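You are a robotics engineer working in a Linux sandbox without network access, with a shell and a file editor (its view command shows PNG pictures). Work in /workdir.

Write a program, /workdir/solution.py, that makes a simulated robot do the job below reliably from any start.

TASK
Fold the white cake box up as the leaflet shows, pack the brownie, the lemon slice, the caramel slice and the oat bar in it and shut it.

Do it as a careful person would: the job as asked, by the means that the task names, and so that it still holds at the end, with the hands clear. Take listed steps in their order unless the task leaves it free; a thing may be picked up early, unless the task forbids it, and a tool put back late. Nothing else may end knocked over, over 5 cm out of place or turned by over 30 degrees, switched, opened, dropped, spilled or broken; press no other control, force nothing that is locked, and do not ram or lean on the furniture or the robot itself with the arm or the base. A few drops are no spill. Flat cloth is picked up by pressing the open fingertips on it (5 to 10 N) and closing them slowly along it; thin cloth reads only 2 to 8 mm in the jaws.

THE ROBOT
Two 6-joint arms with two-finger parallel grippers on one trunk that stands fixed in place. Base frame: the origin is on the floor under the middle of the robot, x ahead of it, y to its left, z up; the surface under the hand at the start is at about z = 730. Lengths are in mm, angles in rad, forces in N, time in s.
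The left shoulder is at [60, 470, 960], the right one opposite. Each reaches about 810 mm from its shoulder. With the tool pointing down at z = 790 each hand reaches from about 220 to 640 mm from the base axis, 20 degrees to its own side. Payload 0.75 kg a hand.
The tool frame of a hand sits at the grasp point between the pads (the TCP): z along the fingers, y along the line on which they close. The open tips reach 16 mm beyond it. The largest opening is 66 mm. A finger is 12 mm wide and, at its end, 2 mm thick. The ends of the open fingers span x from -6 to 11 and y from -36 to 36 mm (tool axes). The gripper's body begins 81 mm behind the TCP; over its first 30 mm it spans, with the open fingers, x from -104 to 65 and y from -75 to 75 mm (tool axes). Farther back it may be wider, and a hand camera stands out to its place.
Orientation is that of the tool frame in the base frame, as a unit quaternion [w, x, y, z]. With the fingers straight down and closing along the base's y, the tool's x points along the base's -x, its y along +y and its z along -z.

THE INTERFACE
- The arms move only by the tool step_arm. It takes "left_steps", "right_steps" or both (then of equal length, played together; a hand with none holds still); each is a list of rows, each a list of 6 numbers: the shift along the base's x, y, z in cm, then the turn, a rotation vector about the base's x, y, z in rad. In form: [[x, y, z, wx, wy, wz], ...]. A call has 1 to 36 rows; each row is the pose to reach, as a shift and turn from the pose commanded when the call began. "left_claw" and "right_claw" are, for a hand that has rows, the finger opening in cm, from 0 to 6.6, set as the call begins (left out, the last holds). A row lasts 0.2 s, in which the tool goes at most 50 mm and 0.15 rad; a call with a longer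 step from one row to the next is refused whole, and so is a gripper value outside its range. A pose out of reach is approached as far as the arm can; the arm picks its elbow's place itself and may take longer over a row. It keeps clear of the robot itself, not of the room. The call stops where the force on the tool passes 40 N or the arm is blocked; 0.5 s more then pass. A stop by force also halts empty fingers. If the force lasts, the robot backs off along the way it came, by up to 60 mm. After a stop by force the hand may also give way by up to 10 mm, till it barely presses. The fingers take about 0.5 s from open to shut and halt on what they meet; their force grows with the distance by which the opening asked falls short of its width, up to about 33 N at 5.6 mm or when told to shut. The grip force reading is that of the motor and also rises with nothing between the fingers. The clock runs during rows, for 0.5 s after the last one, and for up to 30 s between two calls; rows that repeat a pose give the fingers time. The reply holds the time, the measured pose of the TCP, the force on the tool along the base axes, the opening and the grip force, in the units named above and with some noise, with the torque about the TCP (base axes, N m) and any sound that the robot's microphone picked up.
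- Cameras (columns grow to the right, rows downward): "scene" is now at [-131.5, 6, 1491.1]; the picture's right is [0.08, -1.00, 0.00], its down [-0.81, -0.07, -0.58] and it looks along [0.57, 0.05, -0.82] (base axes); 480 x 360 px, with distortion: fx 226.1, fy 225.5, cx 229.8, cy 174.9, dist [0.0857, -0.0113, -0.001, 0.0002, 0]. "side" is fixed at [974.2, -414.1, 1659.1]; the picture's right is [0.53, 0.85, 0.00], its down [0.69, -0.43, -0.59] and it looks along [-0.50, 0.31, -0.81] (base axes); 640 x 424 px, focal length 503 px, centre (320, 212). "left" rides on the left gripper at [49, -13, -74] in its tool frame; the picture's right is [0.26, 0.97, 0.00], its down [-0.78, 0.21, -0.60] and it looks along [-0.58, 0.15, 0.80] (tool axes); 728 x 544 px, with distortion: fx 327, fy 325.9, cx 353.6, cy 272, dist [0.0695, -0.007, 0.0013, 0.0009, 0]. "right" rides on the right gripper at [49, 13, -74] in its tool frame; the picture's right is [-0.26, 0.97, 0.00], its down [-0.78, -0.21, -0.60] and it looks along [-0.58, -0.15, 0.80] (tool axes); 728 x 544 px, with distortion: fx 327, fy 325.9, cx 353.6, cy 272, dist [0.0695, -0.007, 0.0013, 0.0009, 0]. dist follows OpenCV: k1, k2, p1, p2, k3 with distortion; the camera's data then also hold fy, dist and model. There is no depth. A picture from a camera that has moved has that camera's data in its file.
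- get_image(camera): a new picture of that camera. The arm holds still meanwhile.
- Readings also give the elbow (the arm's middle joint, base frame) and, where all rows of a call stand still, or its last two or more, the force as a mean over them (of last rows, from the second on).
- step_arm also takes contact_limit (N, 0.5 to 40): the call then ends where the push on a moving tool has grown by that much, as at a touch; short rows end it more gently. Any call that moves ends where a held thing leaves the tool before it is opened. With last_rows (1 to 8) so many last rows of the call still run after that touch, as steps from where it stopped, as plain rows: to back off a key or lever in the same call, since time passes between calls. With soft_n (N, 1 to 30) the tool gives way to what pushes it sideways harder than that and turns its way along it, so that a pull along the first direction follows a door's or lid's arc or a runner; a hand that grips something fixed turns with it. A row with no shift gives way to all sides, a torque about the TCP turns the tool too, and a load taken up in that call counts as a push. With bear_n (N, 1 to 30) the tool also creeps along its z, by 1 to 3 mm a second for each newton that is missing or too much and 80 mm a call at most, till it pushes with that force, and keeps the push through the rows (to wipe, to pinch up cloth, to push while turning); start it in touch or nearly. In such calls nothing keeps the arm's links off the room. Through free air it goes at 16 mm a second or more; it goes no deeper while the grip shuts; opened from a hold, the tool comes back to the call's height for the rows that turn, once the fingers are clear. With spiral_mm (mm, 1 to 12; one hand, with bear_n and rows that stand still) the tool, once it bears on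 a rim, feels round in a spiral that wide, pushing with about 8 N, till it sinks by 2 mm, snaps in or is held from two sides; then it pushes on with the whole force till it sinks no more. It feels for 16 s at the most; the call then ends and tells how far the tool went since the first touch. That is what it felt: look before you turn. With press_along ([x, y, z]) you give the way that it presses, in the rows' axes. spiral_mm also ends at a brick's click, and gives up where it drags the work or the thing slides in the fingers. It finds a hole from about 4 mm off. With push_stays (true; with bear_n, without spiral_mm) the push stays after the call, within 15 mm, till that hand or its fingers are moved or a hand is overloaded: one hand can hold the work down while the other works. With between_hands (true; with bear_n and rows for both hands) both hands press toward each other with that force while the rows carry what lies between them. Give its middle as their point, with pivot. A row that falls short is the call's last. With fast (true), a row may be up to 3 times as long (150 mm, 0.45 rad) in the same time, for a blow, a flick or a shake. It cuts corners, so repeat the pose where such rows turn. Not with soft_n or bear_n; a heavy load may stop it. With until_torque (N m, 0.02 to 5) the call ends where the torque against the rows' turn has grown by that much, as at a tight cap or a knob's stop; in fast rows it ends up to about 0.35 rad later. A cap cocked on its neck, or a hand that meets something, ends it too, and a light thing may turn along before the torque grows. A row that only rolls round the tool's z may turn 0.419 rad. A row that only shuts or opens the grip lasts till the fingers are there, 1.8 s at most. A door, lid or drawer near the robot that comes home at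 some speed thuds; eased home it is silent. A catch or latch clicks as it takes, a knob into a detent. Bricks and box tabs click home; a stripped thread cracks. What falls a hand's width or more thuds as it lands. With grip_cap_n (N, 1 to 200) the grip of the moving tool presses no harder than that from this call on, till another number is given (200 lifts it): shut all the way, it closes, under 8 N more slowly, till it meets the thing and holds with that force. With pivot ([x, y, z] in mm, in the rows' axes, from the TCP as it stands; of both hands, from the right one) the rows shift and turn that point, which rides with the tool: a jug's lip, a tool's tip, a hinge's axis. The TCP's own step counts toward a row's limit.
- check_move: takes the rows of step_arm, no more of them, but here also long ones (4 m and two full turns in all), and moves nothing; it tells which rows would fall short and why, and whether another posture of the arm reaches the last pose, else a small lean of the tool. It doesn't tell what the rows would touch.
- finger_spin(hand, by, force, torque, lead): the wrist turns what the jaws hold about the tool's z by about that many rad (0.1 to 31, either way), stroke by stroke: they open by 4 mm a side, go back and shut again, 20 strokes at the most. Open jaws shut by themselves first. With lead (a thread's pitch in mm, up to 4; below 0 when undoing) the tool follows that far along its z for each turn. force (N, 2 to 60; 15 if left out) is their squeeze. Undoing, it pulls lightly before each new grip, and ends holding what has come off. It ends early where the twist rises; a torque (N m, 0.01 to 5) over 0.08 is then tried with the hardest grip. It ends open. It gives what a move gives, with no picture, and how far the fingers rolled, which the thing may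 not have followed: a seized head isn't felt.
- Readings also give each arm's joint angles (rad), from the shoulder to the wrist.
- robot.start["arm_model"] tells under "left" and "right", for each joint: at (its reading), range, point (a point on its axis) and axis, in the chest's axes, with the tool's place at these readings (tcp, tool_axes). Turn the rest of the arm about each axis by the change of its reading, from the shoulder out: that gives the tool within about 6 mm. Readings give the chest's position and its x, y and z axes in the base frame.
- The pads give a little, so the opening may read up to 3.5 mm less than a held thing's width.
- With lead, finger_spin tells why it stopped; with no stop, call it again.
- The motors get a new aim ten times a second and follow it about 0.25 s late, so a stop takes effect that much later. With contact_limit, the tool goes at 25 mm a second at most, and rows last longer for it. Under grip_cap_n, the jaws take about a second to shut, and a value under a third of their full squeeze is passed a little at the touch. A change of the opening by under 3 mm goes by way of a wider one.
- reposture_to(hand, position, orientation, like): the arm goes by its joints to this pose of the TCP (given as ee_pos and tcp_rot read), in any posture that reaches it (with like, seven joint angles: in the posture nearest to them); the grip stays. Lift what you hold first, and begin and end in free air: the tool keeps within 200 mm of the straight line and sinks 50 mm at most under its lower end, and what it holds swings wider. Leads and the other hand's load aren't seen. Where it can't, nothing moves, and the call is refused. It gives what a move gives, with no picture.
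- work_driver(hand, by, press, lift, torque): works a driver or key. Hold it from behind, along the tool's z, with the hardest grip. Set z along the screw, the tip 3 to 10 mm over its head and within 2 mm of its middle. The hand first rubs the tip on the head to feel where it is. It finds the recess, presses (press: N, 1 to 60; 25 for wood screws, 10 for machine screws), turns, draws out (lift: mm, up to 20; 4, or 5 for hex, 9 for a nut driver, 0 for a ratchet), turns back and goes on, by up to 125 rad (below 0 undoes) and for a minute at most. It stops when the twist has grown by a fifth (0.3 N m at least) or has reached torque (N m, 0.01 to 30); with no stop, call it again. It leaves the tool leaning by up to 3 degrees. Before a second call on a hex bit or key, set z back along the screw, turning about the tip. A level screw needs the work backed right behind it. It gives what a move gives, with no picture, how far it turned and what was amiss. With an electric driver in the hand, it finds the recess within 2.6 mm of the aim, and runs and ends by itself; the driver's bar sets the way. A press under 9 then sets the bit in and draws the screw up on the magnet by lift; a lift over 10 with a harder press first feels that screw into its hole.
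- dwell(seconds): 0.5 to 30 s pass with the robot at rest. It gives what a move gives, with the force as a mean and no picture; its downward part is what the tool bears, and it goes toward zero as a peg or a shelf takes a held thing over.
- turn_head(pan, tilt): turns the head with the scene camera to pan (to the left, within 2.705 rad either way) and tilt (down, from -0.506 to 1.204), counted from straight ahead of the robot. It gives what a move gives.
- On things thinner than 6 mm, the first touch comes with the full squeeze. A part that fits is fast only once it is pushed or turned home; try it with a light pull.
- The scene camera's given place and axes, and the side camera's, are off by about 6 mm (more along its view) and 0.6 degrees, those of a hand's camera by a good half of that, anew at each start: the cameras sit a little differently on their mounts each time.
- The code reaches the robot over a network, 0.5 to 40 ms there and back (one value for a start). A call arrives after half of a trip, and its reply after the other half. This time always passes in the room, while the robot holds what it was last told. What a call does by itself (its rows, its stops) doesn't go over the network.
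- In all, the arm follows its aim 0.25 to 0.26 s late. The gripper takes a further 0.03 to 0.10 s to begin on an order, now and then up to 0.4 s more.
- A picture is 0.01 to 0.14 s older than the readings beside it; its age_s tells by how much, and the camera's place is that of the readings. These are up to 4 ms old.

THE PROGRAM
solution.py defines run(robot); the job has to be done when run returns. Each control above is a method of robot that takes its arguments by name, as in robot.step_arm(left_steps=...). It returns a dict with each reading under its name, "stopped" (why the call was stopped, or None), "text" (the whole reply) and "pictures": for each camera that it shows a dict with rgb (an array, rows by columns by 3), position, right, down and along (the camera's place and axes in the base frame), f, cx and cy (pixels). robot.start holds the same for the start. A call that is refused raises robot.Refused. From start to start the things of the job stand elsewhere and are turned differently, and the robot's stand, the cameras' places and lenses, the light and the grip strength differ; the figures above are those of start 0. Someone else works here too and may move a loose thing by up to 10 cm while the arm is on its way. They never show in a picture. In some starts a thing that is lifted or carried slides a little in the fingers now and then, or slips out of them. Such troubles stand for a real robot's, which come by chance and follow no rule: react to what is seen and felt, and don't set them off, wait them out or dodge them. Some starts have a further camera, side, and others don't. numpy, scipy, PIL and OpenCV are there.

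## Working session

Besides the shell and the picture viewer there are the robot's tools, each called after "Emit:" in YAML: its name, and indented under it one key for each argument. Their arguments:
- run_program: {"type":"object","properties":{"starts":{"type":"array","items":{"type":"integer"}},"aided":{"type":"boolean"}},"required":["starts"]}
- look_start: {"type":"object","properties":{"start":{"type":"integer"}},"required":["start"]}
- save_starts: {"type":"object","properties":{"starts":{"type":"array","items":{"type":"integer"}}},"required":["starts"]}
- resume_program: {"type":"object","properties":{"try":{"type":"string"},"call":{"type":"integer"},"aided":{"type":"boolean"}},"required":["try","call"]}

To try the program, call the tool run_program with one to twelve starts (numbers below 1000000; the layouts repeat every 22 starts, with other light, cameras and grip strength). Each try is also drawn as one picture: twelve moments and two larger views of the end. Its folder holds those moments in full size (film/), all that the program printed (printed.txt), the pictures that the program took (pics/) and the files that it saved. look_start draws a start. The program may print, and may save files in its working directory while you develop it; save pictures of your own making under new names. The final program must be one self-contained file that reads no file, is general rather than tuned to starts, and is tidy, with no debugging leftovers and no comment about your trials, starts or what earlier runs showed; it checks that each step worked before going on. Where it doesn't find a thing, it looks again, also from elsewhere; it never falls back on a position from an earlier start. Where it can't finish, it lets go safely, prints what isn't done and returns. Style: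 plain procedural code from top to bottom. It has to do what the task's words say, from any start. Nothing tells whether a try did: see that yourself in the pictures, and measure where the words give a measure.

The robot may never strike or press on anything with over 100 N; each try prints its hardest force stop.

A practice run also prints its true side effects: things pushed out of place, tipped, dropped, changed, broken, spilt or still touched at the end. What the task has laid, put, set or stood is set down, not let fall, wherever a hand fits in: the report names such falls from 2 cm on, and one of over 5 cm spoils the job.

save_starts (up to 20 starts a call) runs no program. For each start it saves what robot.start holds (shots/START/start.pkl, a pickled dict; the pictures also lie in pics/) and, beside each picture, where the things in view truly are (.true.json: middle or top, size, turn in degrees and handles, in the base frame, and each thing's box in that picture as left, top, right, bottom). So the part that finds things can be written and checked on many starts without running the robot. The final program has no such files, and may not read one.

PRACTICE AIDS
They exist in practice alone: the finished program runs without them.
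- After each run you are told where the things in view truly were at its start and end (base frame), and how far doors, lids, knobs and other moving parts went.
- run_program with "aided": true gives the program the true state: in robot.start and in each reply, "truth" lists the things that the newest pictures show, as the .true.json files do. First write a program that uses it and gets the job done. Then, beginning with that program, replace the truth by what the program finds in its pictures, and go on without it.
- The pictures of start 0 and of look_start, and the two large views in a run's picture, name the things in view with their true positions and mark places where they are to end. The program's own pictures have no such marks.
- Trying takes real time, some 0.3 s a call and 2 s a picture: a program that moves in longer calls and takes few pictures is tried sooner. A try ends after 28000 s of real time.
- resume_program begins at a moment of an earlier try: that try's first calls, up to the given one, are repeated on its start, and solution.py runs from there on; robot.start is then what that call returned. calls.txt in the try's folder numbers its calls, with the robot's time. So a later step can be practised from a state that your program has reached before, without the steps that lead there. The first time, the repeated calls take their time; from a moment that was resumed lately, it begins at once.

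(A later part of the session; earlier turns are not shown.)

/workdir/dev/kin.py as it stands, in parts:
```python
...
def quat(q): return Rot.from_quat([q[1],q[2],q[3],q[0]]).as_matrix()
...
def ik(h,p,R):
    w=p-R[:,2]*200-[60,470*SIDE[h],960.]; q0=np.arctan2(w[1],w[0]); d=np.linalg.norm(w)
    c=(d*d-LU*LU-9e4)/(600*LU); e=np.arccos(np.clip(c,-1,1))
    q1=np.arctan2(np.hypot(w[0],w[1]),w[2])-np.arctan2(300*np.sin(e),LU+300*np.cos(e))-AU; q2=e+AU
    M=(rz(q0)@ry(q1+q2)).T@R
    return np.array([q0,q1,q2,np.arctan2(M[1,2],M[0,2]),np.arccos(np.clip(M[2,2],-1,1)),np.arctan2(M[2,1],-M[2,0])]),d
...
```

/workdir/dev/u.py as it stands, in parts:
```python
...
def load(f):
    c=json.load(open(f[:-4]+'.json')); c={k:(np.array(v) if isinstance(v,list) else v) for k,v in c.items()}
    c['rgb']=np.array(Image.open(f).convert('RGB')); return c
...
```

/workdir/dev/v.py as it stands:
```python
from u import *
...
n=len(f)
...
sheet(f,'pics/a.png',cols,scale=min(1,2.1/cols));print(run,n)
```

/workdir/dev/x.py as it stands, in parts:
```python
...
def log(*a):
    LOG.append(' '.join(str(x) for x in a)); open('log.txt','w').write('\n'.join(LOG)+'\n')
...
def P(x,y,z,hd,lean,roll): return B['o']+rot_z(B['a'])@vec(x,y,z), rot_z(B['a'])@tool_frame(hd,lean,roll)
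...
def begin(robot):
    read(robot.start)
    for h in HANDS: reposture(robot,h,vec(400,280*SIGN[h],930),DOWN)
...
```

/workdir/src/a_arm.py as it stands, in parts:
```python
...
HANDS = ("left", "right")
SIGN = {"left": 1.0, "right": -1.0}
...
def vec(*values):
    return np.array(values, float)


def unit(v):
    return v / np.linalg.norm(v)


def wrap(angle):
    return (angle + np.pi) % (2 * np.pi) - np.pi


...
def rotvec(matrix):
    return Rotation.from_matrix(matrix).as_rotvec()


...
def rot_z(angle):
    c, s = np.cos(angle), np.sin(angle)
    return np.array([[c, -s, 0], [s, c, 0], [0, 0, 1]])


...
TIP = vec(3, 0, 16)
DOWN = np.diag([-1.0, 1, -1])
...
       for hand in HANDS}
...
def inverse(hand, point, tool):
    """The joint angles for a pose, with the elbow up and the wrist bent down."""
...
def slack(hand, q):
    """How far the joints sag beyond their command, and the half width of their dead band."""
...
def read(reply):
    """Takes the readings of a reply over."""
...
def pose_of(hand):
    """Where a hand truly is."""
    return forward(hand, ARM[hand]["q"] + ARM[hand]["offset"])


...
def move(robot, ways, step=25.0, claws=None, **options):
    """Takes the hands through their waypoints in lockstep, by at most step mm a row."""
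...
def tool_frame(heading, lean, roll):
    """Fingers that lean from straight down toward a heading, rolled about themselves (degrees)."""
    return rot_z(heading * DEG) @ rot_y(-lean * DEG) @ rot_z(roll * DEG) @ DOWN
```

```bash
cd /workdir && cat $(ls -dt runs/*|head -1)/log.txt; python3 dev/v.py side 1: 3
```

```text
dragged l[-5.3 59.5  4.8] F[-9.6  8.2 12.3] w0.0 r[   2.9 -166.4    4. ] F[-13.2  -3.2  18.2] w0.0 box ([464.0, -53.0, 731.0], -169.0, 0) Wf=1
near l[-4.6 58.8  4.8] F[-7.1  6.5 12.5] w0.0 r[-162.6  -39.5   13.7] F[-3.1 -3.3  3.9] w0.0 box ([465.0, -54.0, 731.0], -169.0, 0) 
down l[-1.4 56.6  4.7] F[-9.1  9.3 17.6] w0.0 r[-161.9  -39.2    0.8] F[-9.9 -7.9 17.1] w0.0 box ([467.0, -56.0, 731.0], -170.0, 0) 
FAIL stopped in row 6 (right hand): the force on the tool passed its limit at 40 N (the readings are from after the stop); the commanded pose is now the measured one[]
end l[ 0.4 56.4  5.4] F[ 0.1  0.4 -0.9] w0.0 r[-156.4  -35.5    4.6] F[1.  0.5 1.8] w0.0 box ([470.0, -56.0, 731.0], -170.0, 0) 
runs/011_start13 4
```

```bash
cd /workdir && cat > dev/kp.py <<'EOF'
import sys;sys.path.insert(0,'/workdir/src')
import pickle,glob
from a_arm import *
import kin
np.set_printoptions(precision=2,suppress=True,linewidth=200)
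L=pickle.load(open('runs/007_start13/log.pkl','rb'))
def J(h,q,f=kin.fk):
    p,R=f(h,q);return np.array([np.r_[(f(h,q+d)[0]-p)/1000,rotvec(f(h,q+d)[1]@R.T)]/1e-5 for d in np.eye(6)*1e-5]).T
for h in HANDS:
    E=[];T=[];S=[]
    for Q,r,n,hold in L:
        q=kin.ik(h,np.array(r[h+'_ee_pos']),kin.quat(r[h+'_tcp_rot']))[0]
        E.append(wrap(Q[h][-1]+slack(h,q)[0]-q));T.append(-J(h,q).T@np.r_[r[h+'_wrist_force'],r[h+'_torque']])
    E=np.array(E);T=np.array(T)
    print(h,[np.polyfit(E[:,j],T[:,j],1).round(2) for j in range(6)],[round(np.corrcoef(E[:,j],T[:,j])[0,1],2) for j in range(6)],np.percentile(T,[10,90],axis=0))
kp=vec(200,170,190,60,60,15)
for h,p,R in (('right',vec(310,-120,730),tool_frame(9,30,90)),('right',vec(450,-120,730),tool_frame(9,0,90)),('left',vec(450,10,730),tool_frame(-60,30,0))):
    q=inverse(h,p,R);j=rot_z(-q[0])@J(h,q,forward)[:3];C=j@np.diag(1/kp)@j.T*1000;print(q,'\n',C,'\n',np.linalg.inv(C))
EOF
python3 dev/kp.py
```

```text
left [array([37.6 ,  0.03]), array([-15.45,  -0.47]), array([216.75,  -0.08]), array([-8.45, -0.01]), array([-99.51,  -0.13]), array([ 7.81, -0.  ])] [np.float64(0.39), np.float64(-0.28), np.float64(0.87), np.float64(-0.19), np.float64(-0.29), np.float64(0.77)] [[-0.47 -1.29 -3.07 -0.22 -2.09 -0.09]
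 [ 0.55  0.33  2.7   0.21  1.94  0.09]]
right [array([38.79,  0.02]), array([10.1 , -0.36]), array([214.24,  -0.21]), array([-4.23, -0.02]), array([-35.55,  -0.13]), array([ 5.16, -0.01])] [np.float64(0.33), np.float64(0.16), np.float64(0.85), np.float64(-0.11), np.float64(-0.11), np.float64(0.62)] [[-0.49 -1.37 -2.66 -0.22 -1.74 -0.08]
 [ 0.51  0.57  2.51  0.17  1.8   0.06]]
[ 1.17  0.59  2.03 -1.13  0.49  0.45] 
 [[ 1.77  0.48  1.01]
 [ 0.48  1.4  -0.18]
 [ 1.01 -0.18  1.33]] 
 [[ 1.38 -0.62 -1.13]
 [-0.62  1.    0.6 ]
 [-1.13  0.6   1.68]]
[ 0.74  0.89  1.24  0.    1.02 -0.99] 
 [[ 1.82  0.    1.2 ]
 [ 0.    1.94 -0.01]
 [ 1.2  -0.01  1.95]] 
 [[ 0.92 -0.   -0.57]
 [-0.    0.51  0.  ]
 [-0.57  0.    0.86]]
[-0.83  0.87  1.39 -0.29  0.39  0.46] 
 [[1.65 0.23 1.78]
 [0.23 1.98 0.07]
 [1.78 0.07 2.88]] 
 [[ 1.89 -0.18 -1.16]
 [-0.18  0.52  0.1 ]
 [-1.16  0.1   1.06]]
```

```bash
cd /workdir && sed -i 's/T.append(-J(h,q).T/T.append(-J(h,q,lambda h,q:(kin.fk(h,q)[0]-kin.fk(h,q)[1][:,2]*200,kin.fk(h,q)[1])).T/; /^kp=/,$d' dev/kp.py && python3 dev/kp.py; cat > dev/e4.py <<'EOF'
def exp(robot):
    begin(robot);out=[];rng=np.random.default_rng(1)
    def rec(k):
        r=robot.dwell(seconds=.5);read(r)
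        out.append((k,{h:(ARM[h]['command'],ARM[h]['q'],ARM[h]['aim'],pose_of(h),r[h+'_wrist_force'],r[h+'_torque']) for h in HANDS}))
    for k,(a,b) in enumerate((((0,100,-70,20,0),(0,-200,30,0,0)),((80,100,-50,40,90),(120,-50,40,30,90)),((-100,100,-60,0,90),(-100,-100,100,20,0)))):
        def at(z,d=np.zeros(6)): return {'left':[P(a[0]+d[0],a[1]+d[1],z+d[2],*a[2:])],'right':[P(b[0]+d[3],b[1]+d[4],z+d[5],*b[2:])]}
        move(robot,at(60),claws={'left':0,'right':0});move(robot,at(12))
        for z in (8,6,4,3,2,1,0,-2,-4):
            move(robot,at(z),3);rec(k)
        for i in range(14):
            move(robot,at(-3,rng.normal(size=6)*2.5),3);rec(k)
        move(robot,at(60))
    pickle.dump(out,open('k.pkl','wb'))
    move(robot,{h:[(vec(400,280*SIGN[h],930),DOWN)] for h in HANDS})
    out=[]
    def rows(h,ps):
        p0,R0=ARM[h]['command'];return [np.r_[(p-R@TIP-p0+R0@TIP)/10,rotvec(R@R0.T)].tolist() for p,R in ps]
    def good(h,p,R):
        q=inverse(h,p,R);return q[2]>.45 and q[4]>.3 and abs(q[5])<2.8 and abs(q[3])<2 and q[1]<1.18
    while len(out)<60:
        h='right';R=tool_frame(rng.uniform(-30,150),rng.uniform(0,50),rng.uniform(-180,180));y=rng.uniform(-150,-50);z=rng.uniform(730,790)
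        ps=[(vec(x,y,z),R) for x in np.arange(370,190,-5)]
        if all(good(h,*p) for p in ps): out.append(({h:ps},robot.check_move(right_steps=rows(h,ps))['text']))
    while len(out)<260:
        c=vec(rng.uniform(380,480),rng.uniform(-50,50),760);d=unit(vec(rng.normal()*.7,1,rng.normal()*.2))
        pp={h:(lambda R:[(c+SIGN[h]*d*s,R) for s in np.arange(105,-3,-3)])(tool_frame(-SIGN[h]*rng.uniform(20,130),rng.uniform(0,45),rng.uniform(-180,180))) for h in HANDS}
        if all(good(h,*p) for h in HANDS for p in pp[h][::5]): out.append((pp,robot.check_move(**{h+'_steps':rows(h,pp[h]) for h in HANDS})['text']))
    pickle.dump(out,open('c.pkl','wb'))
EOF
cat src/a_arm.py dev/x.py dev/e4.py > solution.py
```

```text
left [array([41.47,  0.01]), array([109.89,  -0.51]), array([67.05, -0.12]), array([1.97, 0.  ]), array([6.69, 0.  ]), array([ 7.81, -0.  ])] [np.float64(0.62), np.float64(0.98), np.float64(0.86), np.float64(0.18), np.float64(0.39), np.float64(0.77)] [[-0.39 -2.05 -1.08 -0.05 -0.1  -0.09]
 [ 0.36  1.28  0.74  0.06  0.09  0.09]]
right [array([40.61,  0.  ]), array([106.91,  -0.38]), array([76.16, -0.18]), array([ 4.01, -0.01]), array([ 9.1, -0. ]), array([ 5.16, -0.01])] [np.float64(0.51), np.float64(0.96), np.float64(0.85), np.float64(0.33), np.float64(0.43), np.float64(0.62)] [[-0.41 -1.94 -1.05 -0.08 -0.11 -0.08]
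 [ 0.34  1.21  0.71  0.04  0.1   0.06]]
```

Emit:
run_program:
  starts: [13]
  aided: true

```text
start 13: the program ran to its end; ended at 164 s after 410 calls; force stops 0; side effects: none; picture: runs/012_start13/film.png
truly, at the start (base frame, mm): white cake box middle [426.0, -54.0, 731.0], turned -171.0 degrees; brownie middle [276.0, 260.0, 746.0], turned -93.0 degrees; white cake box inside top [426.0, -56.0, 733.0], turned -171.0 degrees; lemon slice middle [348.0, 259.0, 744.0], turned -98.0 degrees; caramel slice middle [420.0, 253.0, 745.0], turned -100.0 degrees; oat bar middle [491.0, 239.0, 745.0], turned -94.0 degrees; chimney biscuit middle [468.0, 478.0, 766.0], turned -90.0 degrees; white cake box right front ear middle [282.0, 36.0, 731.0], turned to -0.0 degrees (shut 90.0, open 0.0); white cake box right side middle [300.0, -75.0, 731.0], turned to 0.0 degrees (shut 90.0, open 0.0); forked tree biscuit middle [516.0, 478.0, 776.0], turned -90.0 degrees; forked tree biscuit middle [564.0, 478.0, 776.0], turned -90.0 degrees; white cake box front wall middle [407.0, 57.0, 731.0], turned to -0.0 degrees (shut 90.0, open 0.0); white cake box wall top middle [402.0, 85.0, 731.0], turned to -0.0 degrees (shut 90.0, open 0.0); snowman biscuit middle [516.0, 563.0, 775.0], turned -90.0 degrees; white cake box right back ear middle [319.0, -185.0, 731.0], turned to 0.0 degrees (shut 90.0, open 0.0); fence biscuit middle [468.0, 563.0, 760.0], turned -90.0 degrees
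truly, at the end (base frame, mm): white cake box middle [447.0, -59.0, 731.0], turned -168.0 degrees; brownie middle [276.0, 260.0, 746.0], turned -93.0 degrees; white cake box inside top [447.0, -60.0, 733.0], turned -168.0 degrees; lemon slice middle [348.0, 259.0, 744.0], turned -98.0 degrees; caramel slice middle [420.0, 253.0, 745.0], turned -100.0 degrees; oat bar middle [491.0, 239.0, 745.0], turned -94.0 degrees; white cake box right lid wing middle [380.0, -301.0, 732.0], turned to 0.1 degrees (shut 90.0, open 0.0); small steel tray middle [383.0, 252.0, 735.0], turned -96.0 degrees; white cake box lid middle [494.0, -273.0, 732.0], turned to -0.0 degrees (shut 90.0, open 0.0); white cake box right back ear middle [347.0, -195.0, 732.0], turned to 0.0 degrees (shut 90.0, open 0.0); white cake box back wall middle [471.0, -168.0, 732.0], turned to 0.0 degrees (shut 90.0, open 0.0); white cake box lid flap middle [516.0, -373.0, 732.0], turned to 0.0 degrees (shut 90.0, open 0.0); chimney biscuit middle [468.0, 478.0, 766.0], turned -90.0 degrees; white cake box inner wall middle [410.0, 107.0, 732.0], turned to 0.0 degrees (shut 90.0, open 0.0); forked tree biscuit middle [516.0, 478.0, 776.0], turned -90.0 degrees; white cake box wall top middle [417.0, 79.0, 732.0], turned to 0.1 degrees (shut 90.0, open 0.0)
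truly, parts that move: white cake box right front ear turns from 90 (shut) to 0 (open) degrees: -0 at the start, -0.1 to -0 on the way, 0 at the end; white cake box right side turns from 90 (shut) to 0 (open) degrees: 0 at the start, 0 to 0 on the way, -0 at the end; white cake box front wall turns from 90 (shut) to 0 (open) degrees: -0 at the start, -0 to -0 on the way, 0 at the end; white cake box wall top turns from 90 (shut) to 0 (open) degrees: -0 at the start, -0 to 0.1 on the way, 0.1 at the end; white cake box right back ear turns from 90 (shut) to 0 (open) degrees: 0 at the start, 0 to 0.1 on the way, 0 at the end; white cake box inner wall turns from 90 (shut) to 0 (open) degrees: -0 at the start, -0 to -0 on the way, 0 at the end; white cake box right lid wing turns from 90 (shut) to 0 (open) degrees: 0 at the start, 0 to 0.1 on the way, 0.1 at the end; white cake box lid turns from 90 (shut) to 0 (open) degrees: 0 at the start, -0.1 to 0 on the way, -0 at the end
```

```bash
cd /workdir; R=$(ls -dt runs/*|head -1); cat $R/log.txt; cat > dev/kp2.py <<EOF
import sys;sys.path.insert(0,'/workdir/src')
import pickle,glob,re,collections
from a_arm import *
np.set_printoptions(precision=1,suppress=True,linewidth=200)
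L=pickle.load(open('$R/k.pkl','rb'))
for i in (0,23,46):
  for k,d in L[i+1:i+9]: print(k,*[x for h in HANDS for x in (d[h][2][0][2]-730,d[h][3][0]-d[h][2][0],d[h][4],d[h][5])])
C=pickle.load(open('$R/c.pkl','rb'))
print(collections.Counter(re.sub(r'[-0-9.,]+ ?','',t)[:130] for p,t in C))
EOF
python3 dev/kp2.py
```

```text
0 6.0 [-0.6 -0.   1.2] [-4.1, 4.2, 3.0] [0.07, 0.09, -0.07] 6.0 [ 0.   0.2 -0.4] [1.1, 1.1, 2.7] [-0.08, 0.09, -0.02]
0 4.0 [-0.4  0.2  0.5] [-5.8, 4.7, 2.7] [0.08, 0.02, -0.03] 4.0 [-0.6 -0.1 -0.5] [0.2, 1.2, 1.2] [-0.05, 0.06, 0.01]
0 3.0 [ 0.3 -0.5  1.2] [-4.3, 4.4, 2.6] [0.14, 0.03, -0.05] 3.0 [-0.3 -0.3  0.1] [1.6, 1.5, 5.5] [-0.09, 0.08, -0.04]
0 2.0 [ 1.2 -1.1  2. ] [0.4, -0.4, 5.1] [0.14, 0.07, -0.1] 2.0 [-0.1 -0.5  1.1] [-8.8, -3.5, 4.4] [0.08, 0.0, 0.09]
0 1.0 [ 1.3 -1.   3. ] [-3.4, 5.6, 5.8] [-0.07, -0.06, -0.02] 1.0 [ 0.1 -0.4  2. ] [0.0, 0.0, 8.0] [-0.14, 0.17, -0.08]
0 0.0 [ 1.3 -1.   3.9] [-2.2, 3.6, 8.7] [0.02, 0.11, 0.08] 0.0 [ 0.1 -0.4  3. ] [-3.6, -2.5, 9.4] [-0.09, 0.06, -0.08]
0 -2.0 [ 1.4 -1.2  5.7] [-2.5, 3.3, 10.4] [0.14, 0.23, 0.1] -2.0 [ 0.1 -0.6  5.1] [-5.5, -3.1, 12.4] [-0.17, 0.15, -0.01]
0 -4.0 [ 1.6 -1.4  7.6] [-3.6, 5.3, 14.8] [0.28, 0.19, 0.05] -4.0 [ 0.5 -0.6  6.9] [-10.4, -5.8, 15.4] [-0.2, 0.23, 0.12]
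1 6.0 [-0.2  0.3 -1.1] [0.3, 1.1, 1.8] [-0.03, -0.03, -0.07] 6.0 [ 0.3  0.5 -0.2] [-2.9, -2.9, 3.0] [-0.09, 0.09, 0.02]
1 4.0 [-0.8  0.2 -1.2] [0.0, 0.8, 2.9] [0.09, -0.03, 0.06] 4.0 [-0.2 -0.3  0.1] [2.6, 1.3, 3.2] [-0.07, 0.07, 0.0]
1 3.0 [-0.8  0.2 -0.3] [-1.3, 1.7, 4.9] [0.1, -0.06, 0.05] 3.0 [0.1 0.3 1.2] [-8.3, -5.5, 4.1] [0.02, -0.09, -0.06]
1 2.0 [-0.7  0.2  0.6] [-4.1, 4.8, 7.1] [-0.07, 0.0, 0.01] 2.0 [2.1 0.5 1.9] [0.1, -1.0, 4.4] [-0.07, 0.07, 0.09]
1 1.0 [ 0.6 -1.8  1.5] [-4.8, 6.1, 7.8] [0.04, -0.01, 0.12] 1.0 [2.  0.3 2.8] [-2.0, -2.6, 4.4] [0.09, -0.13, -0.04]
1 0.0 [ 0.7 -2.2  2.3] [0.8, -0.9, 4.9] [-0.15, -0.06, -0.11] 0.0 [2.  0.4 3.7] [0.5, 0.6, 5.9] [0.0, -0.02, 0.07]
1 -2.0 [ 0.8 -2.2  4.3] [-1.0, 2.6, 7.0] [-0.12, -0.05, -0.08] -2.0 [2.2 0.6 5.7] [-4.8, -3.9, 6.8] [0.07, -0.08, 0.02]
1 -4.0 [ 1.  -2.2  6.2] [-2.5, 3.0, 9.7] [-0.03, -0.04, -0.06] -4.0 [3.  1.1 7.7] [-9.1, -7.1, 9.4] [-0.08, 0.04, -0.01]
2 6.0 [-0.2  0.  -0.9] [-4.8, 7.2, 1.7] [-0.08, -0.01, -0.08] 6.0 [ 0.1 -0.9 -0.6] [-4.5, -3.3, 2.2] [0.07, -0.09, 0.02]
2 4.0 [-0.6  1.1 -1.4] [0.3, 0.1, 1.6] [-0.03, 0.01, -0.09] 4.0 [1.4 0.4 1.3] [-3.0, -2.4, 6.3] [-0.11, 0.09, 0.02]
2 3.0 [-0.   0.3 -0.6] [-3.4, 7.3, 2.6] [0.1, -0.01, 0.02] 3.0 [1.8 2.4 2.3] [-2.8, -2.2, 5.2] [0.09, -0.17, 0.0]
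2 2.0 [0.7 0.2 0.3] [-2.3, 4.0, 1.5] [0.04, 0.09, 0.18] 2.0 [1.9 2.5 2.9] [2.2, 2.1, 11.1] [-0.05, 0.11, 0.13]
2 1.0 [ 0.6 -0.1  0.8] [-3.4, 6.4, 3.7] [0.14, 0.04, 0.06] 1.0 [1.9 2.4 4. ] [-0.5, 0.6, 9.3] [0.01, -0.13, 0.09]
2 0.0 [ 0.7 -0.   1.8] [-5.5, 9.7, 6.5] [-0.08, 0.02, 0.13] 0.0 [2.  2.4 4.9] [-1.3, 0.1, 10.4] [0.01, 0.09, 0.02]
2 -2.0 [ 0.9 -0.1  3.8] [-4.7, 9.0, 9.1] [-0.11, 0.0, -0.09] -2.0 [2.  2.5 6.8] [-2.7, -1.7, 15.2] [-0.11, 0.04, 0.0]
2 -4.0 [ 1.1 -0.2  5.7] [-1.0, 3.9, 12.0] [-0.01, 0.01, 0.03] -4.0 [2.1 2.3 8.7] [-5.2, -5.8, 22.9] [-0.2, 0.03, -0.06]
Counter({'every row is in reach': 180, "right hand would fall short: row (row : the arm would meet the robot's body; short by mm and rad; no clear posture reaches the las": 41, 'right hand would fall short: row (row : joint at its end (is at the shoulder); short by mm and rad; another posture of the arm rea': 14, 'left hand would fall short: row (row : joint at its end (is at the shoulder); short by mm and rad; another posture of the arm reac': 13, 'right hand would fall short: row (row : joint at its end (is at the shoulder); short by mm and rad; no clear posture reaches the l': 5, 'right hand would fall short: row (row : the arm would meet the other arm; short by mm and rad; another posture of the arm reaches ': 5, 'left hand would fall short: row (row : the arm would meet the other arm; short by mm and rad; another posture of the arm reaches t': 2})cat: runs/012_start13/log.txt: No such file or directory
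```

```bash
cd /workdir && ls && ls src dev runs && cat src/a_arm.py
```

```text
dev
pics
runs
shots
solution.py
src
start0
dev:
e1.py
e2.py
e3.py
e4.py
em.py
fg.py
fg2.py
fits.pkl
flat.py
geo.py
kin.py
kp.py
kp2.py
mean.npy
rect.py
tr.py
tr2.py
tr3.py
u.py
v.py
x.py

runs:
003_start0
004_start2
005_start11
005_start13
006_start13
006_start17
007_start13
008_start13
009_start13
010_start13
011_start13
012_start13

src:
a_arm.py
"""Fold the cake box, pack the four cakes in it and shut it.

Lengths are in mm and angles in rad. A hand's pose is the point midway between the
ends of its fingers together with the rotation matrix of its tool frame.
"""
import cv2
import numpy as np
from scipy.ndimage import gaussian_filter, map_coordinates
from scipy.spatial.transform import Rotation

DEG = np.pi / 180
EX, EY, EZ = np.eye(3)
HANDS = ("left", "right")
SIGN = {"left": 1.0, "right": -1.0}
TABLE = 730.0


class GiveUp(Exception):
    """A step could not be finished."""


def vec(*values):
    return np.array(values, float)


def unit(v):
    return v / np.linalg.norm(v)


def wrap(angle):
    return (angle + np.pi) % (2 * np.pi) - np.pi


def rot(vector):
    return cv2.Rodrigues(np.asarray(vector, float))[0]


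def rotvec(matrix):
    return Rotation.from_matrix(matrix).as_rotvec()


def rot_y(angle):
    c, s = np.cos(angle), np.sin(angle)
    return np.array([[c, 0, s], [0, 1, 0], [-s, 0, c]])


def rot_z(angle):
    c, s = np.cos(angle), np.sin(angle)
    return np.array([[c, -s, 0], [s, c, 0], [0, 0, 1]])


# ---------------------------------------------------------------- the arms

SHOULDER = {hand: vec(60, 470 * SIGN[hand], 960) for hand in HANDS}
UPPER_ARM = vec(59.55, 0, 300)
FOREARM = 300.0
WRIST_TO_TCP = 200.0
TIP = vec(3, 0, 16)
DOWN = np.diag([-1.0, 1, -1])

# Per arm: the pose last commanded, the joint readings, how far the true joints and the
# camera are from the read ones, and the dead band and the sag of the joints.
ARM = {hand: {"offset": np.zeros(6), "mount": np.zeros(6), "sag": np.ones(6), "band": np.ones(6)}
       for hand in HANDS}
SOUNDS = []


def forward(hand, q):
    """The pose of a hand at the joint angles q."""
    upper = rot_z(q[0]) @ rot_y(q[1])
    fore = upper @ rot_y(q[2])
    tool = fore @ rot_z(q[3]) @ rot_y(q[4]) @ rot_z(q[5])
    wrist = SHOULDER[hand] + upper @ UPPER_ARM + fore[:, 2] * FOREARM
    return wrist + tool @ (TIP + EZ * WRIST_TO_TCP), tool


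def inverse(hand, point, tool):
    """The joint angles for a pose, with the elbow up and the wrist bent down."""
    wrist = point - tool @ (TIP + EZ * WRIST_TO_TCP) - SHOULDER[hand]
    upper, crook = np.linalg.norm(UPPER_ARM), np.arctan2(UPPER_ARM[0], UPPER_ARM[2])
    bend = np.arccos(np.clip((wrist @ wrist - upper**2 - FOREARM**2) / (2 * upper * FOREARM), -1, 1))
    heading = np.arctan2(wrist[1], wrist[0])
    lean = (np.arctan2(np.hypot(wrist[0], wrist[1]), wrist[2])
            - np.arctan2(FOREARM * np.sin(bend), upper + FOREARM * np.cos(bend)))
    m = (rot_z(heading) @ rot_y(lean + bend)).T @ tool
    return vec(heading, lean - crook, bend + crook, np.arctan2(m[1, 2], m[0, 2]),
               np.arccos(np.clip(m[2, 2], -1, 1)), np.arctan2(m[2, 1], -m[2, 0]))


def slack(hand, q):
    """How far the joints sag beyond their command, and the half width of their dead band."""
    fore = rot_y(q[1] + q[2])
    wrist = fore @ rot_z(q[3])
    along = (wrist @ rot_y(q[4]))[:, 2]
    moment = vec(-along[1], along[0], 0)
    sag = vec(0, 0.987 * np.sin(q[1] + 0.196) + 0.55 * fore[0, 2] + 0.05 * along[0],
              0.527 * fore[0, 2] + 0.2 * along[0], 0.6 * moment @ fore[:, 2],
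              0.3 * moment @ wrist[:, 1] + 0.05, 0)
    band = vec(0.233, 0.231 + 0.431 * sag[1], 0.487, 0.11, 0.11, 0.37)
    return sag * DEG * ARM[hand]["sag"], band * DEG * ARM[hand]["band"]


def read(reply):
    """Takes the readings of a reply over."""
    for hand in HANDS:
        w, x, y, z = reply[hand + "_tcp_rot"]
        tool = Rotation.from_quat([x, y, z, w]).as_matrix()
        ARM[hand]["q"] = inverse(hand, reply[hand + "_ee_pos"] + tool @ TIP, tool)
        ARM[hand]["width"] = reply[hand + "_width"]
        ARM[hand]["force"] = np.array(reply[hand + "_wrist_force"])
    SOUNDS.extend(line for line in reply["text"].splitlines() if "sound" in line or "heard" in line)


def pose_of(hand):
    """Where a hand truly is."""
    return forward(hand, ARM[hand]["q"] + ARM[hand]["offset"])


def reposture(robot, hand, point, tool):
    """Sends an arm to a pose by its joints, after which its commanded pose is known."""
    x, y, z, w = Rotation.from_matrix(tool).as_quat()
    read(robot.reposture_to(hand=hand, position=(point - tool @ TIP).tolist(), orientation=[w, x, y, z]))
    ARM[hand]["command"] = point, tool
    ARM[hand]["aim"] = pose_of(hand)


def commands_for(hand, poses):
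    """The poses to command so that the hand, for all its sag and friction, follows the given ones."""
    arm = ARM[hand]
    sag, band = slack(hand, arm["q"])
    lead = np.clip(wrap(inverse(hand, *arm["command"]) + sag - arm["q"]) / band, -1, 1)
    last = arm["q"]
    commands = []
    for pose in poses:
        q = inverse(hand, *pose) - arm["offset"]
        sag, band = slack(hand, q)
        lead = np.clip(lead + wrap(q - last) / (0.12 * band + 0.02 * DEG), -1, 1)
        commands.append(forward(hand, q - sag + lead * band))
        last = q
    return commands


def play(robot, paths, claws=None, **options):
    """Takes the hands through their poses, one pose a row; claws are openings in mm."""
    count = len(next(iter(paths.values())))
    commands = {hand: commands_for(hand, poses) for hand, poses in paths.items()}
    for first in range(0, count, 36):
        call = dict(options)
        for hand in paths:
            point, tool = ARM[hand]["command"]
            part = commands[hand][first:first + 36]
            call[hand + "_steps"] = [np.r_[(p - r @ TIP - point + tool @ TIP) / 10, rotvec(r @ tool.T)].tolist()
                                     for p, r in part]
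            if claws and hand in claws and first == 0:
                call[hand + "_claw"] = claws[hand] / 10
        reply = robot.step_arm(**call)
        read(reply)
        for hand in paths:
            ARM[hand]["command"] = commands[hand][first:first + 36][-1]
            ARM[hand]["aim"] = paths[hand][first:first + 36][-1]
        if reply["stopped"] or "out of reach" in reply["text"]:
            raise GiveUp(str(reply["stopped"]) + str([l for l in reply["text"].splitlines() if "reach" in l]))


def between(a, b, share):
    return a[0] + (b[0] - a[0]) * share, rot(rotvec(b[1] @ a[1].T) * share) @ a[1]


def move(robot, ways, step=25.0, claws=None, **options):
    """Takes the hands through their waypoints in lockstep, by at most step mm a row."""
    paths = {hand: [] for hand in ways}
    last = {hand: ARM[hand]["aim"] for hand in ways}
    for index in range(max(len(way) for way in ways.values())):
        goal = {hand: way[min(index, len(way) - 1)] for hand, way in ways.items()}
        rows = 1 + int(max(max(np.linalg.norm(goal[hand][0] - last[hand][0]) / step,
                               np.linalg.norm(rotvec(goal[hand][1] @ last[hand][1].T)) / 0.09)
                           for hand in ways))
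        for hand in ways:
            paths[hand] += [between(last[hand], goal[hand], (row + 1) / rows) for row in range(rows)]
        last = goal
    play(robot, paths, claws, **options)


def tool_frame(heading, lean, roll):
    """Fingers that lean from straight down toward a heading, rolled about themselves (degrees)."""
    return rot_z(heading * DEG) @ rot_y(-lean * DEG) @ rot_z(roll * DEG) @ DOWN
```

```bash
cd /workdir && cat dev/x.py dev/e3.py dev/v.py dev/u.py && cat dev/flat.py
```

```text
import pickle
np.set_printoptions(precision=1,suppress=True,linewidth=200)
LOG=[]
def log(*a):
    LOG.append(' '.join(str(x) for x in a)); open('log.txt','w').write('\n'.join(LOG)+'\n')
ARM['left']['offset']=vec(0.05,0,0.05,-0.42,-0.03,1.75)*DEG
ARM['right']['offset']=vec(-0.52,-0.08,0.05,0.83,0.76,-3.03)*DEG
B={'o':vec(426,-54,730),'a':9.5*DEG}
def P(x,y,z,hd,lean,roll): return B['o']+rot_z(B['a'])@vec(x,y,z), rot_z(B['a'])@tool_frame(hd,lean,roll)
def loc(p): return rot_z(-B['a'])@(p-B['o'])
SH={'right side':'Sn','left side':'Sf','right front ear':'Efn','left front ear':'Eff','right back ear':'Ebn','left back ear':'Ebf','front wall':'F','wall top':'T','inner wall':'I','back wall':'B','lid':'L','lid flap':'Fl','right lid wing':'Wn','left lid wing':'Wf'}
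def snap(robot,label,*cams):
    T={}
    for c in cams or ('side',):
        r=robot.get_image(camera=c)
        for t in r.get('truth',[]): T[t['name']]=t
    b=T.get('white cake box')
    log(label,*[f"{h[0]}{loc(pose_of(h)[0])} F{rot_z(-B['a'])@ARM[h]['force']} w{ARM[h]['width']}" for h in HANDS],'box',b and (b['centre'],b['yaw'],b['tilt']),' '.join(f"{v}={T['white cake box '+k]['now']:.0f}" for k,v in SH.items() if 'white cake box '+k in T and abs(T['white cake box '+k]['now'])>.5),*SOUNDS);SOUNDS.clear()
def begin(robot):
    read(robot.start)
    for h in HANDS: reposture(robot,h,vec(400,280*SIGN[h],930),DOWN)
def run(robot):
    try: exp(robot)
    except (GiveUp,robot.Refused) as e: log('FAIL',e); snap(robot,'end')
VERB=[0]
_play=play
def play(robot,paths,*a,**k):
    _play(robot,paths,*a,**k)
    if VERB[0]:
      for h in HANDS:
        A=ARM[h];qc=inverse(h,*A['command']);s,b=slack(h,A['q'])
        log('  ',h[0],h in paths,'err',pose_of(h)[0]-A['aim'][0],'dq',wrap(A['q']+A['offset']-inverse(h,*A['aim']))/DEG,'lead',wrap(qc+s-A['q'])/b,'q',A['q'],A['force'])
def exp(robot):
    begin(robot)
    O=(0,30,90)
    for z,st in ((100,25),(15,25),(-8,6)):
        move(robot,{'left':[P(0,70,z,-70,30,0)],'right':[P(0,-170,z,60,10,0)]},st,claws={'left':0,'right':0})
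    B['o']=B['o']+[45,0,0]
    move(robot,{'left':[P(0,70,z,-70,30,0)],'right':[P(0,-170,z,60,10,0)]},8)
    snap(robot,'dragged')
    move(robot,{'right':[P(0,-170,50,60,10,0),P(-162,-40,50,*O),P(-162,-40,15,*O)]})
    snap(robot,'near')
    move(robot,{'left':[P(0,70,-15,-70,30,0)],'right':[P(-162,-40,-3,*O)]},5)
    snap(robot,'down','side','right')
    move(robot,{'right':[P(-145,-40,-2,*O)]},3)
    snap(robot,'push','side','right')
    for a in (10,30,60,90):
        move(robot,{'right':[P(-101.6-40*np.cos(a*DEG),-40,40*np.sin(a*DEG),*O)]},4)
        snap(robot,f'a{a}','side','right')
    move(robot,{'right':[P(-160,-40,60,*O)]},8)
    snap(robot,'rel','side','right')
    robot.dwell(seconds=20)
    snap(robot,'later','side','right')
from u import *
import sys,os
# usage: v.py cams [first last] [cols scale] [run]
run=os.environ.get('RUN') or sorted(glob.glob('runs/*'),key=os.path.getmtime)[-1]
cams=sys.argv[1].split(',')
f=[x for x in sorted(glob.glob(run+'/pics/*.png'),key=lambda x:int(x.split('/')[-1].split('_')[0])) if '/000_' not in x and any(c in x.split('/')[-1] for c in cams)]
n=len(f)
if len(sys.argv)>2: f=eval('f['+sys.argv[2]+']') if ':' in sys.argv[2] else [f[int(i)] for i in sys.argv[2].split(',')]
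cols=int(sys.argv[3]) if len(sys.argv)>3 else 4
sheet(f,'pics/a.png',cols,scale=min(1,2.1/cols));print(run,n)
import numpy as np, json, cv2, glob, pickle
from PIL import Image, ImageOps
def load(f):
    c=json.load(open(f[:-4]+'.json')); c={k:(np.array(v) if isinstance(v,list) else v) for k,v in c.items()}
    c['rgb']=np.array(Image.open(f).convert('RGB')); return c
def proj(c,P):
    R=np.array([c['right'],c['down'],c['along']]); q=(np.asarray(P,float)-c['position'])@R.T
    x=q[...,0]/q[...,2]; y=q[...,1]/q[...,2]
    k1,k2,p1,p2,k3=c.get('dist',np.zeros(5)); r=x*x+y*y; g=1+k1*r+k2*r*r+k3*r**3
    return np.stack([c['f']*(x*g+2*p1*x*y+p2*(r+2*x*x))+c['cx'],c.get('fy',c['f'])*(y*g+p1*(r+2*y*y)+2*p2*x*y)+c['cy']],-1)
def sheet(files,out,cols=2,rot=True,scale=1):
    ims=[]
    for f in files:
        im=Image.open(f).convert('RGB') if isinstance(f,str) else Image.fromarray(f)
        a=np.array(im).astype(float); a=np.clip(a*235/np.percentile(a,99.5),0,255).astype(np.uint8)
        if rot and isinstance(f,str) and ('left' in f or 'right' in f): a=a[::-1,::-1]
        a=cv2.resize(a,(int(728*scale),int(544*scale)),interpolation=cv2.INTER_AREA if a.shape[1]>728*scale else cv2.INTER_CUBIC)
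        if isinstance(f,str): cv2.putText(a,f.split('/')[-1][:-4],(4,16),0,.5,(255,255,0),1)
        ims.append(a)
    while len(ims)%cols: ims.append(ims[0]*0)
    Image.fromarray(np.vstack([np.hstack(ims[i:i+cols]) for i in range(0,len(ims),cols)])).save(out)
from u import *
from kin import *
from scipy.optimize import least_squares
from scipy.ndimage import map_coordinates, gaussian_filter
half=[(0,193.3),(38.3,193.3),(40,196),(72,196),(73.7,193.3),(96.3,193.3),(99.7,138.6),(103.5,138.6),None,(105.3,142.7),(141,142.7),(150.8,123),(150.8,83.5),(152.8,83.5),(152.8,-84),(150.8,-84),(150.8,-121.7),(141,-142),(105.3,-142),None,(98.3,-144.3),(107,-147),(115,-152),(123.5,-162),(132,-176),(140.3,-191.5),(140.3,-278.3),(98.3,-294),(98.3,-301.7),(92.3,-301.7),(81,-344.5),(0,-344.5),None,
 (38,81.7),(38,77),(74.5,77),(74.5,81.7),(38,81.7)]
def samples(half,step=5):
    P=[];N=[]
    for a,b in zip(half,half[1:]):
        if a is None or b is None: continue
        a=np.array(a,float);b=np.array(b,float);L=np.linalg.norm(b-a)
        if L<4: continue
        n=max(1,int(L/step));t=(b-a)/L
        for i in range(n):
            for s in(1,-1):
                P.append((a+(b-a)*(i+.5)/n)*[s,1]);N.append(np.array([-t[1],t[0]])*[s,1])
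    return np.c_[P,np.zeros(len(P))],np.c_[N,np.zeros(len(P))]
P0,N0=samples(half)
def moved(c,x):
    R=rv(x[3:]);d=dict(c);d['position']=c['position']+x[:3]
    for k in('right','down','along'): d[k]=R@c[k]
    return d
def fit(c,o,a,dbg=None):
    P=P0@rz(a).T+[o[0],o[1],732.8];N=N0@rz(a).T
    P[np.sum((c['position']-P)*N,1)>0,2]=730
    im=c['rgb'].astype(float);B=gaussian_filter(im[...,2],.7);w=np.percentile(B,85)
    dark=cv2.morphologyEx((im.max(2)<.45*w).astype(np.uint8),cv2.MORPH_OPEN,np.ones((11,11)));dark=cv2.dilate(dark,np.ones((9,9)))
    x=np.zeros(6)
    for rng in(35,25,16,10,6,4,3):
        d=moved(c,x);uv=proj(d,P);T=np.cross(N,[0,0,1]);t=proj(d,P+T)-uv;n=np.c_[-t[:,1],t[:,0]];n/=np.linalg.norm(n,axis=1)[:,None];n*=np.sign(np.sum(n*(proj(d,P+N)-uv),1))[:,None]
        s=np.arange(-rng-1,rng+1.1,.5);q=uv[:,None]+n[:,None]*s[:,None]
        v=map_coordinates(B,[q[...,1],q[...,0]],order=1,mode='nearest');m=map_coordinates(dark,[q[...,1],q[...,0]],order=0,cval=1)
        g=(v[:,:-4]-v[:,4:])*(m[:,2:-2]==0)/w;ss=s[2:-2]
        k=np.argmax(g*(1-.5*(ss/rng)**2),1);k=np.clip(k,1,len(ss)-2);i=np.arange(len(P))
        ok=(g[i,k]>.1)&(m[:,len(s)//2]==0)&((P-d['position'])@d['along']>30)
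        den=g[i,k-1]-2*g[i,k]+g[i,k+1];off=ss[k]+.25*np.clip((g[i,k-1]-g[i,k+1])/np.minimum(den,-1e-6),-2,2)
        tg=uv+n*off[:,None]
        f=lambda x:np.r_[np.sum((proj(moved(c,x),P[ok])-tg[ok])*n[ok],1),x[:3]/60*rng,x[3:]/.5*rng]
        r=least_squares(f,x,loss='cauchy',f_scale=rng/5,x_scale=[1,1,1,.005,.005,.005]);x=r.x
    if dbg is not None:
        v=c['rgb'].copy()
        for p in proj(moved(c,x),P[ok]): cv2.circle(v,tuple(int(round(z)) for z in p),1,(255,0,0),-1)
        dbg.append(v)
    return x,ok.sum(),np.median(abs(r.fun)),dark
if __name__=='__main__':
    acc=[];out={}
    for run,o,a in(('005_start11',(416,4),-10.2),('005_start13',(426,-54),9.5)):
        L=pickle.load(open(f'runs/{run}/cal.pkl','rb'));dbg=[];out[run]=[]
        for h,p,R,r,c in L:
            x,n,e,dark=fit(c,o,a*D,dbg);pm=np.array(r[h+'_ee_pos']);dp=c['position']+x[:3]+rv(x[3:])@(pm-c['position'])-pm
            print(h,n,round(e,2),np.round(dp,1),np.round(x[3:]/D,1),np.round(quat(r[h+'_tcp_rot']).T@x[3:]/D,1),np.round(joints(h,r),2))
            out[run].append((x,n,e))
            if e<.6:
                X,Y=np.meshgrid(np.arange(170,-170,-1/3),np.arange(220,-370,-1/3),indexing='ij');W=np.stack([X,Y,X*0],-1)@rz(a*D).T+[*o,732]
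                d=moved(c,x);uv=proj(d,W).astype(np.float32);B=c['rgb'][...,2].astype(np.float32);B/=np.percentile(B,85)
                wt=(1-cv2.remap(dark,uv[...,0],uv[...,1],0,borderValue=1))*((d['position'][2]-732)/np.linalg.norm(W-d['position'],axis=2)**2)**4
                acc.append((cv2.remap(B,uv[...,0],uv[...,1],1)*wt,wt)); acc=[tuple(np.sum(acc,0))]
        sheet(dbg[::4][:9],'pics/a.png',3,scale=.7)
    s,w=acc[0];s=s[:510]+s[::-1][np.r_[0,0:509]];w=w[:510]+w[::-1][np.r_[0,0:509]]
    v=np.clip(s/(w+1e-30)*230,0,255).astype(np.uint8);v=np.dstack([v]*3);np.save('dev/mean.npy',s/(w+1e-30))
    for p in P0: 
        if p[0]>0: v[int(round((170-p[0])*3)),int(round((220-p[1])*3))]=(255,0,0)
    Image.fromarray(v).save('pics/r.png');pickle.dump(out,open('dev/fits.pkl','wb'))
```

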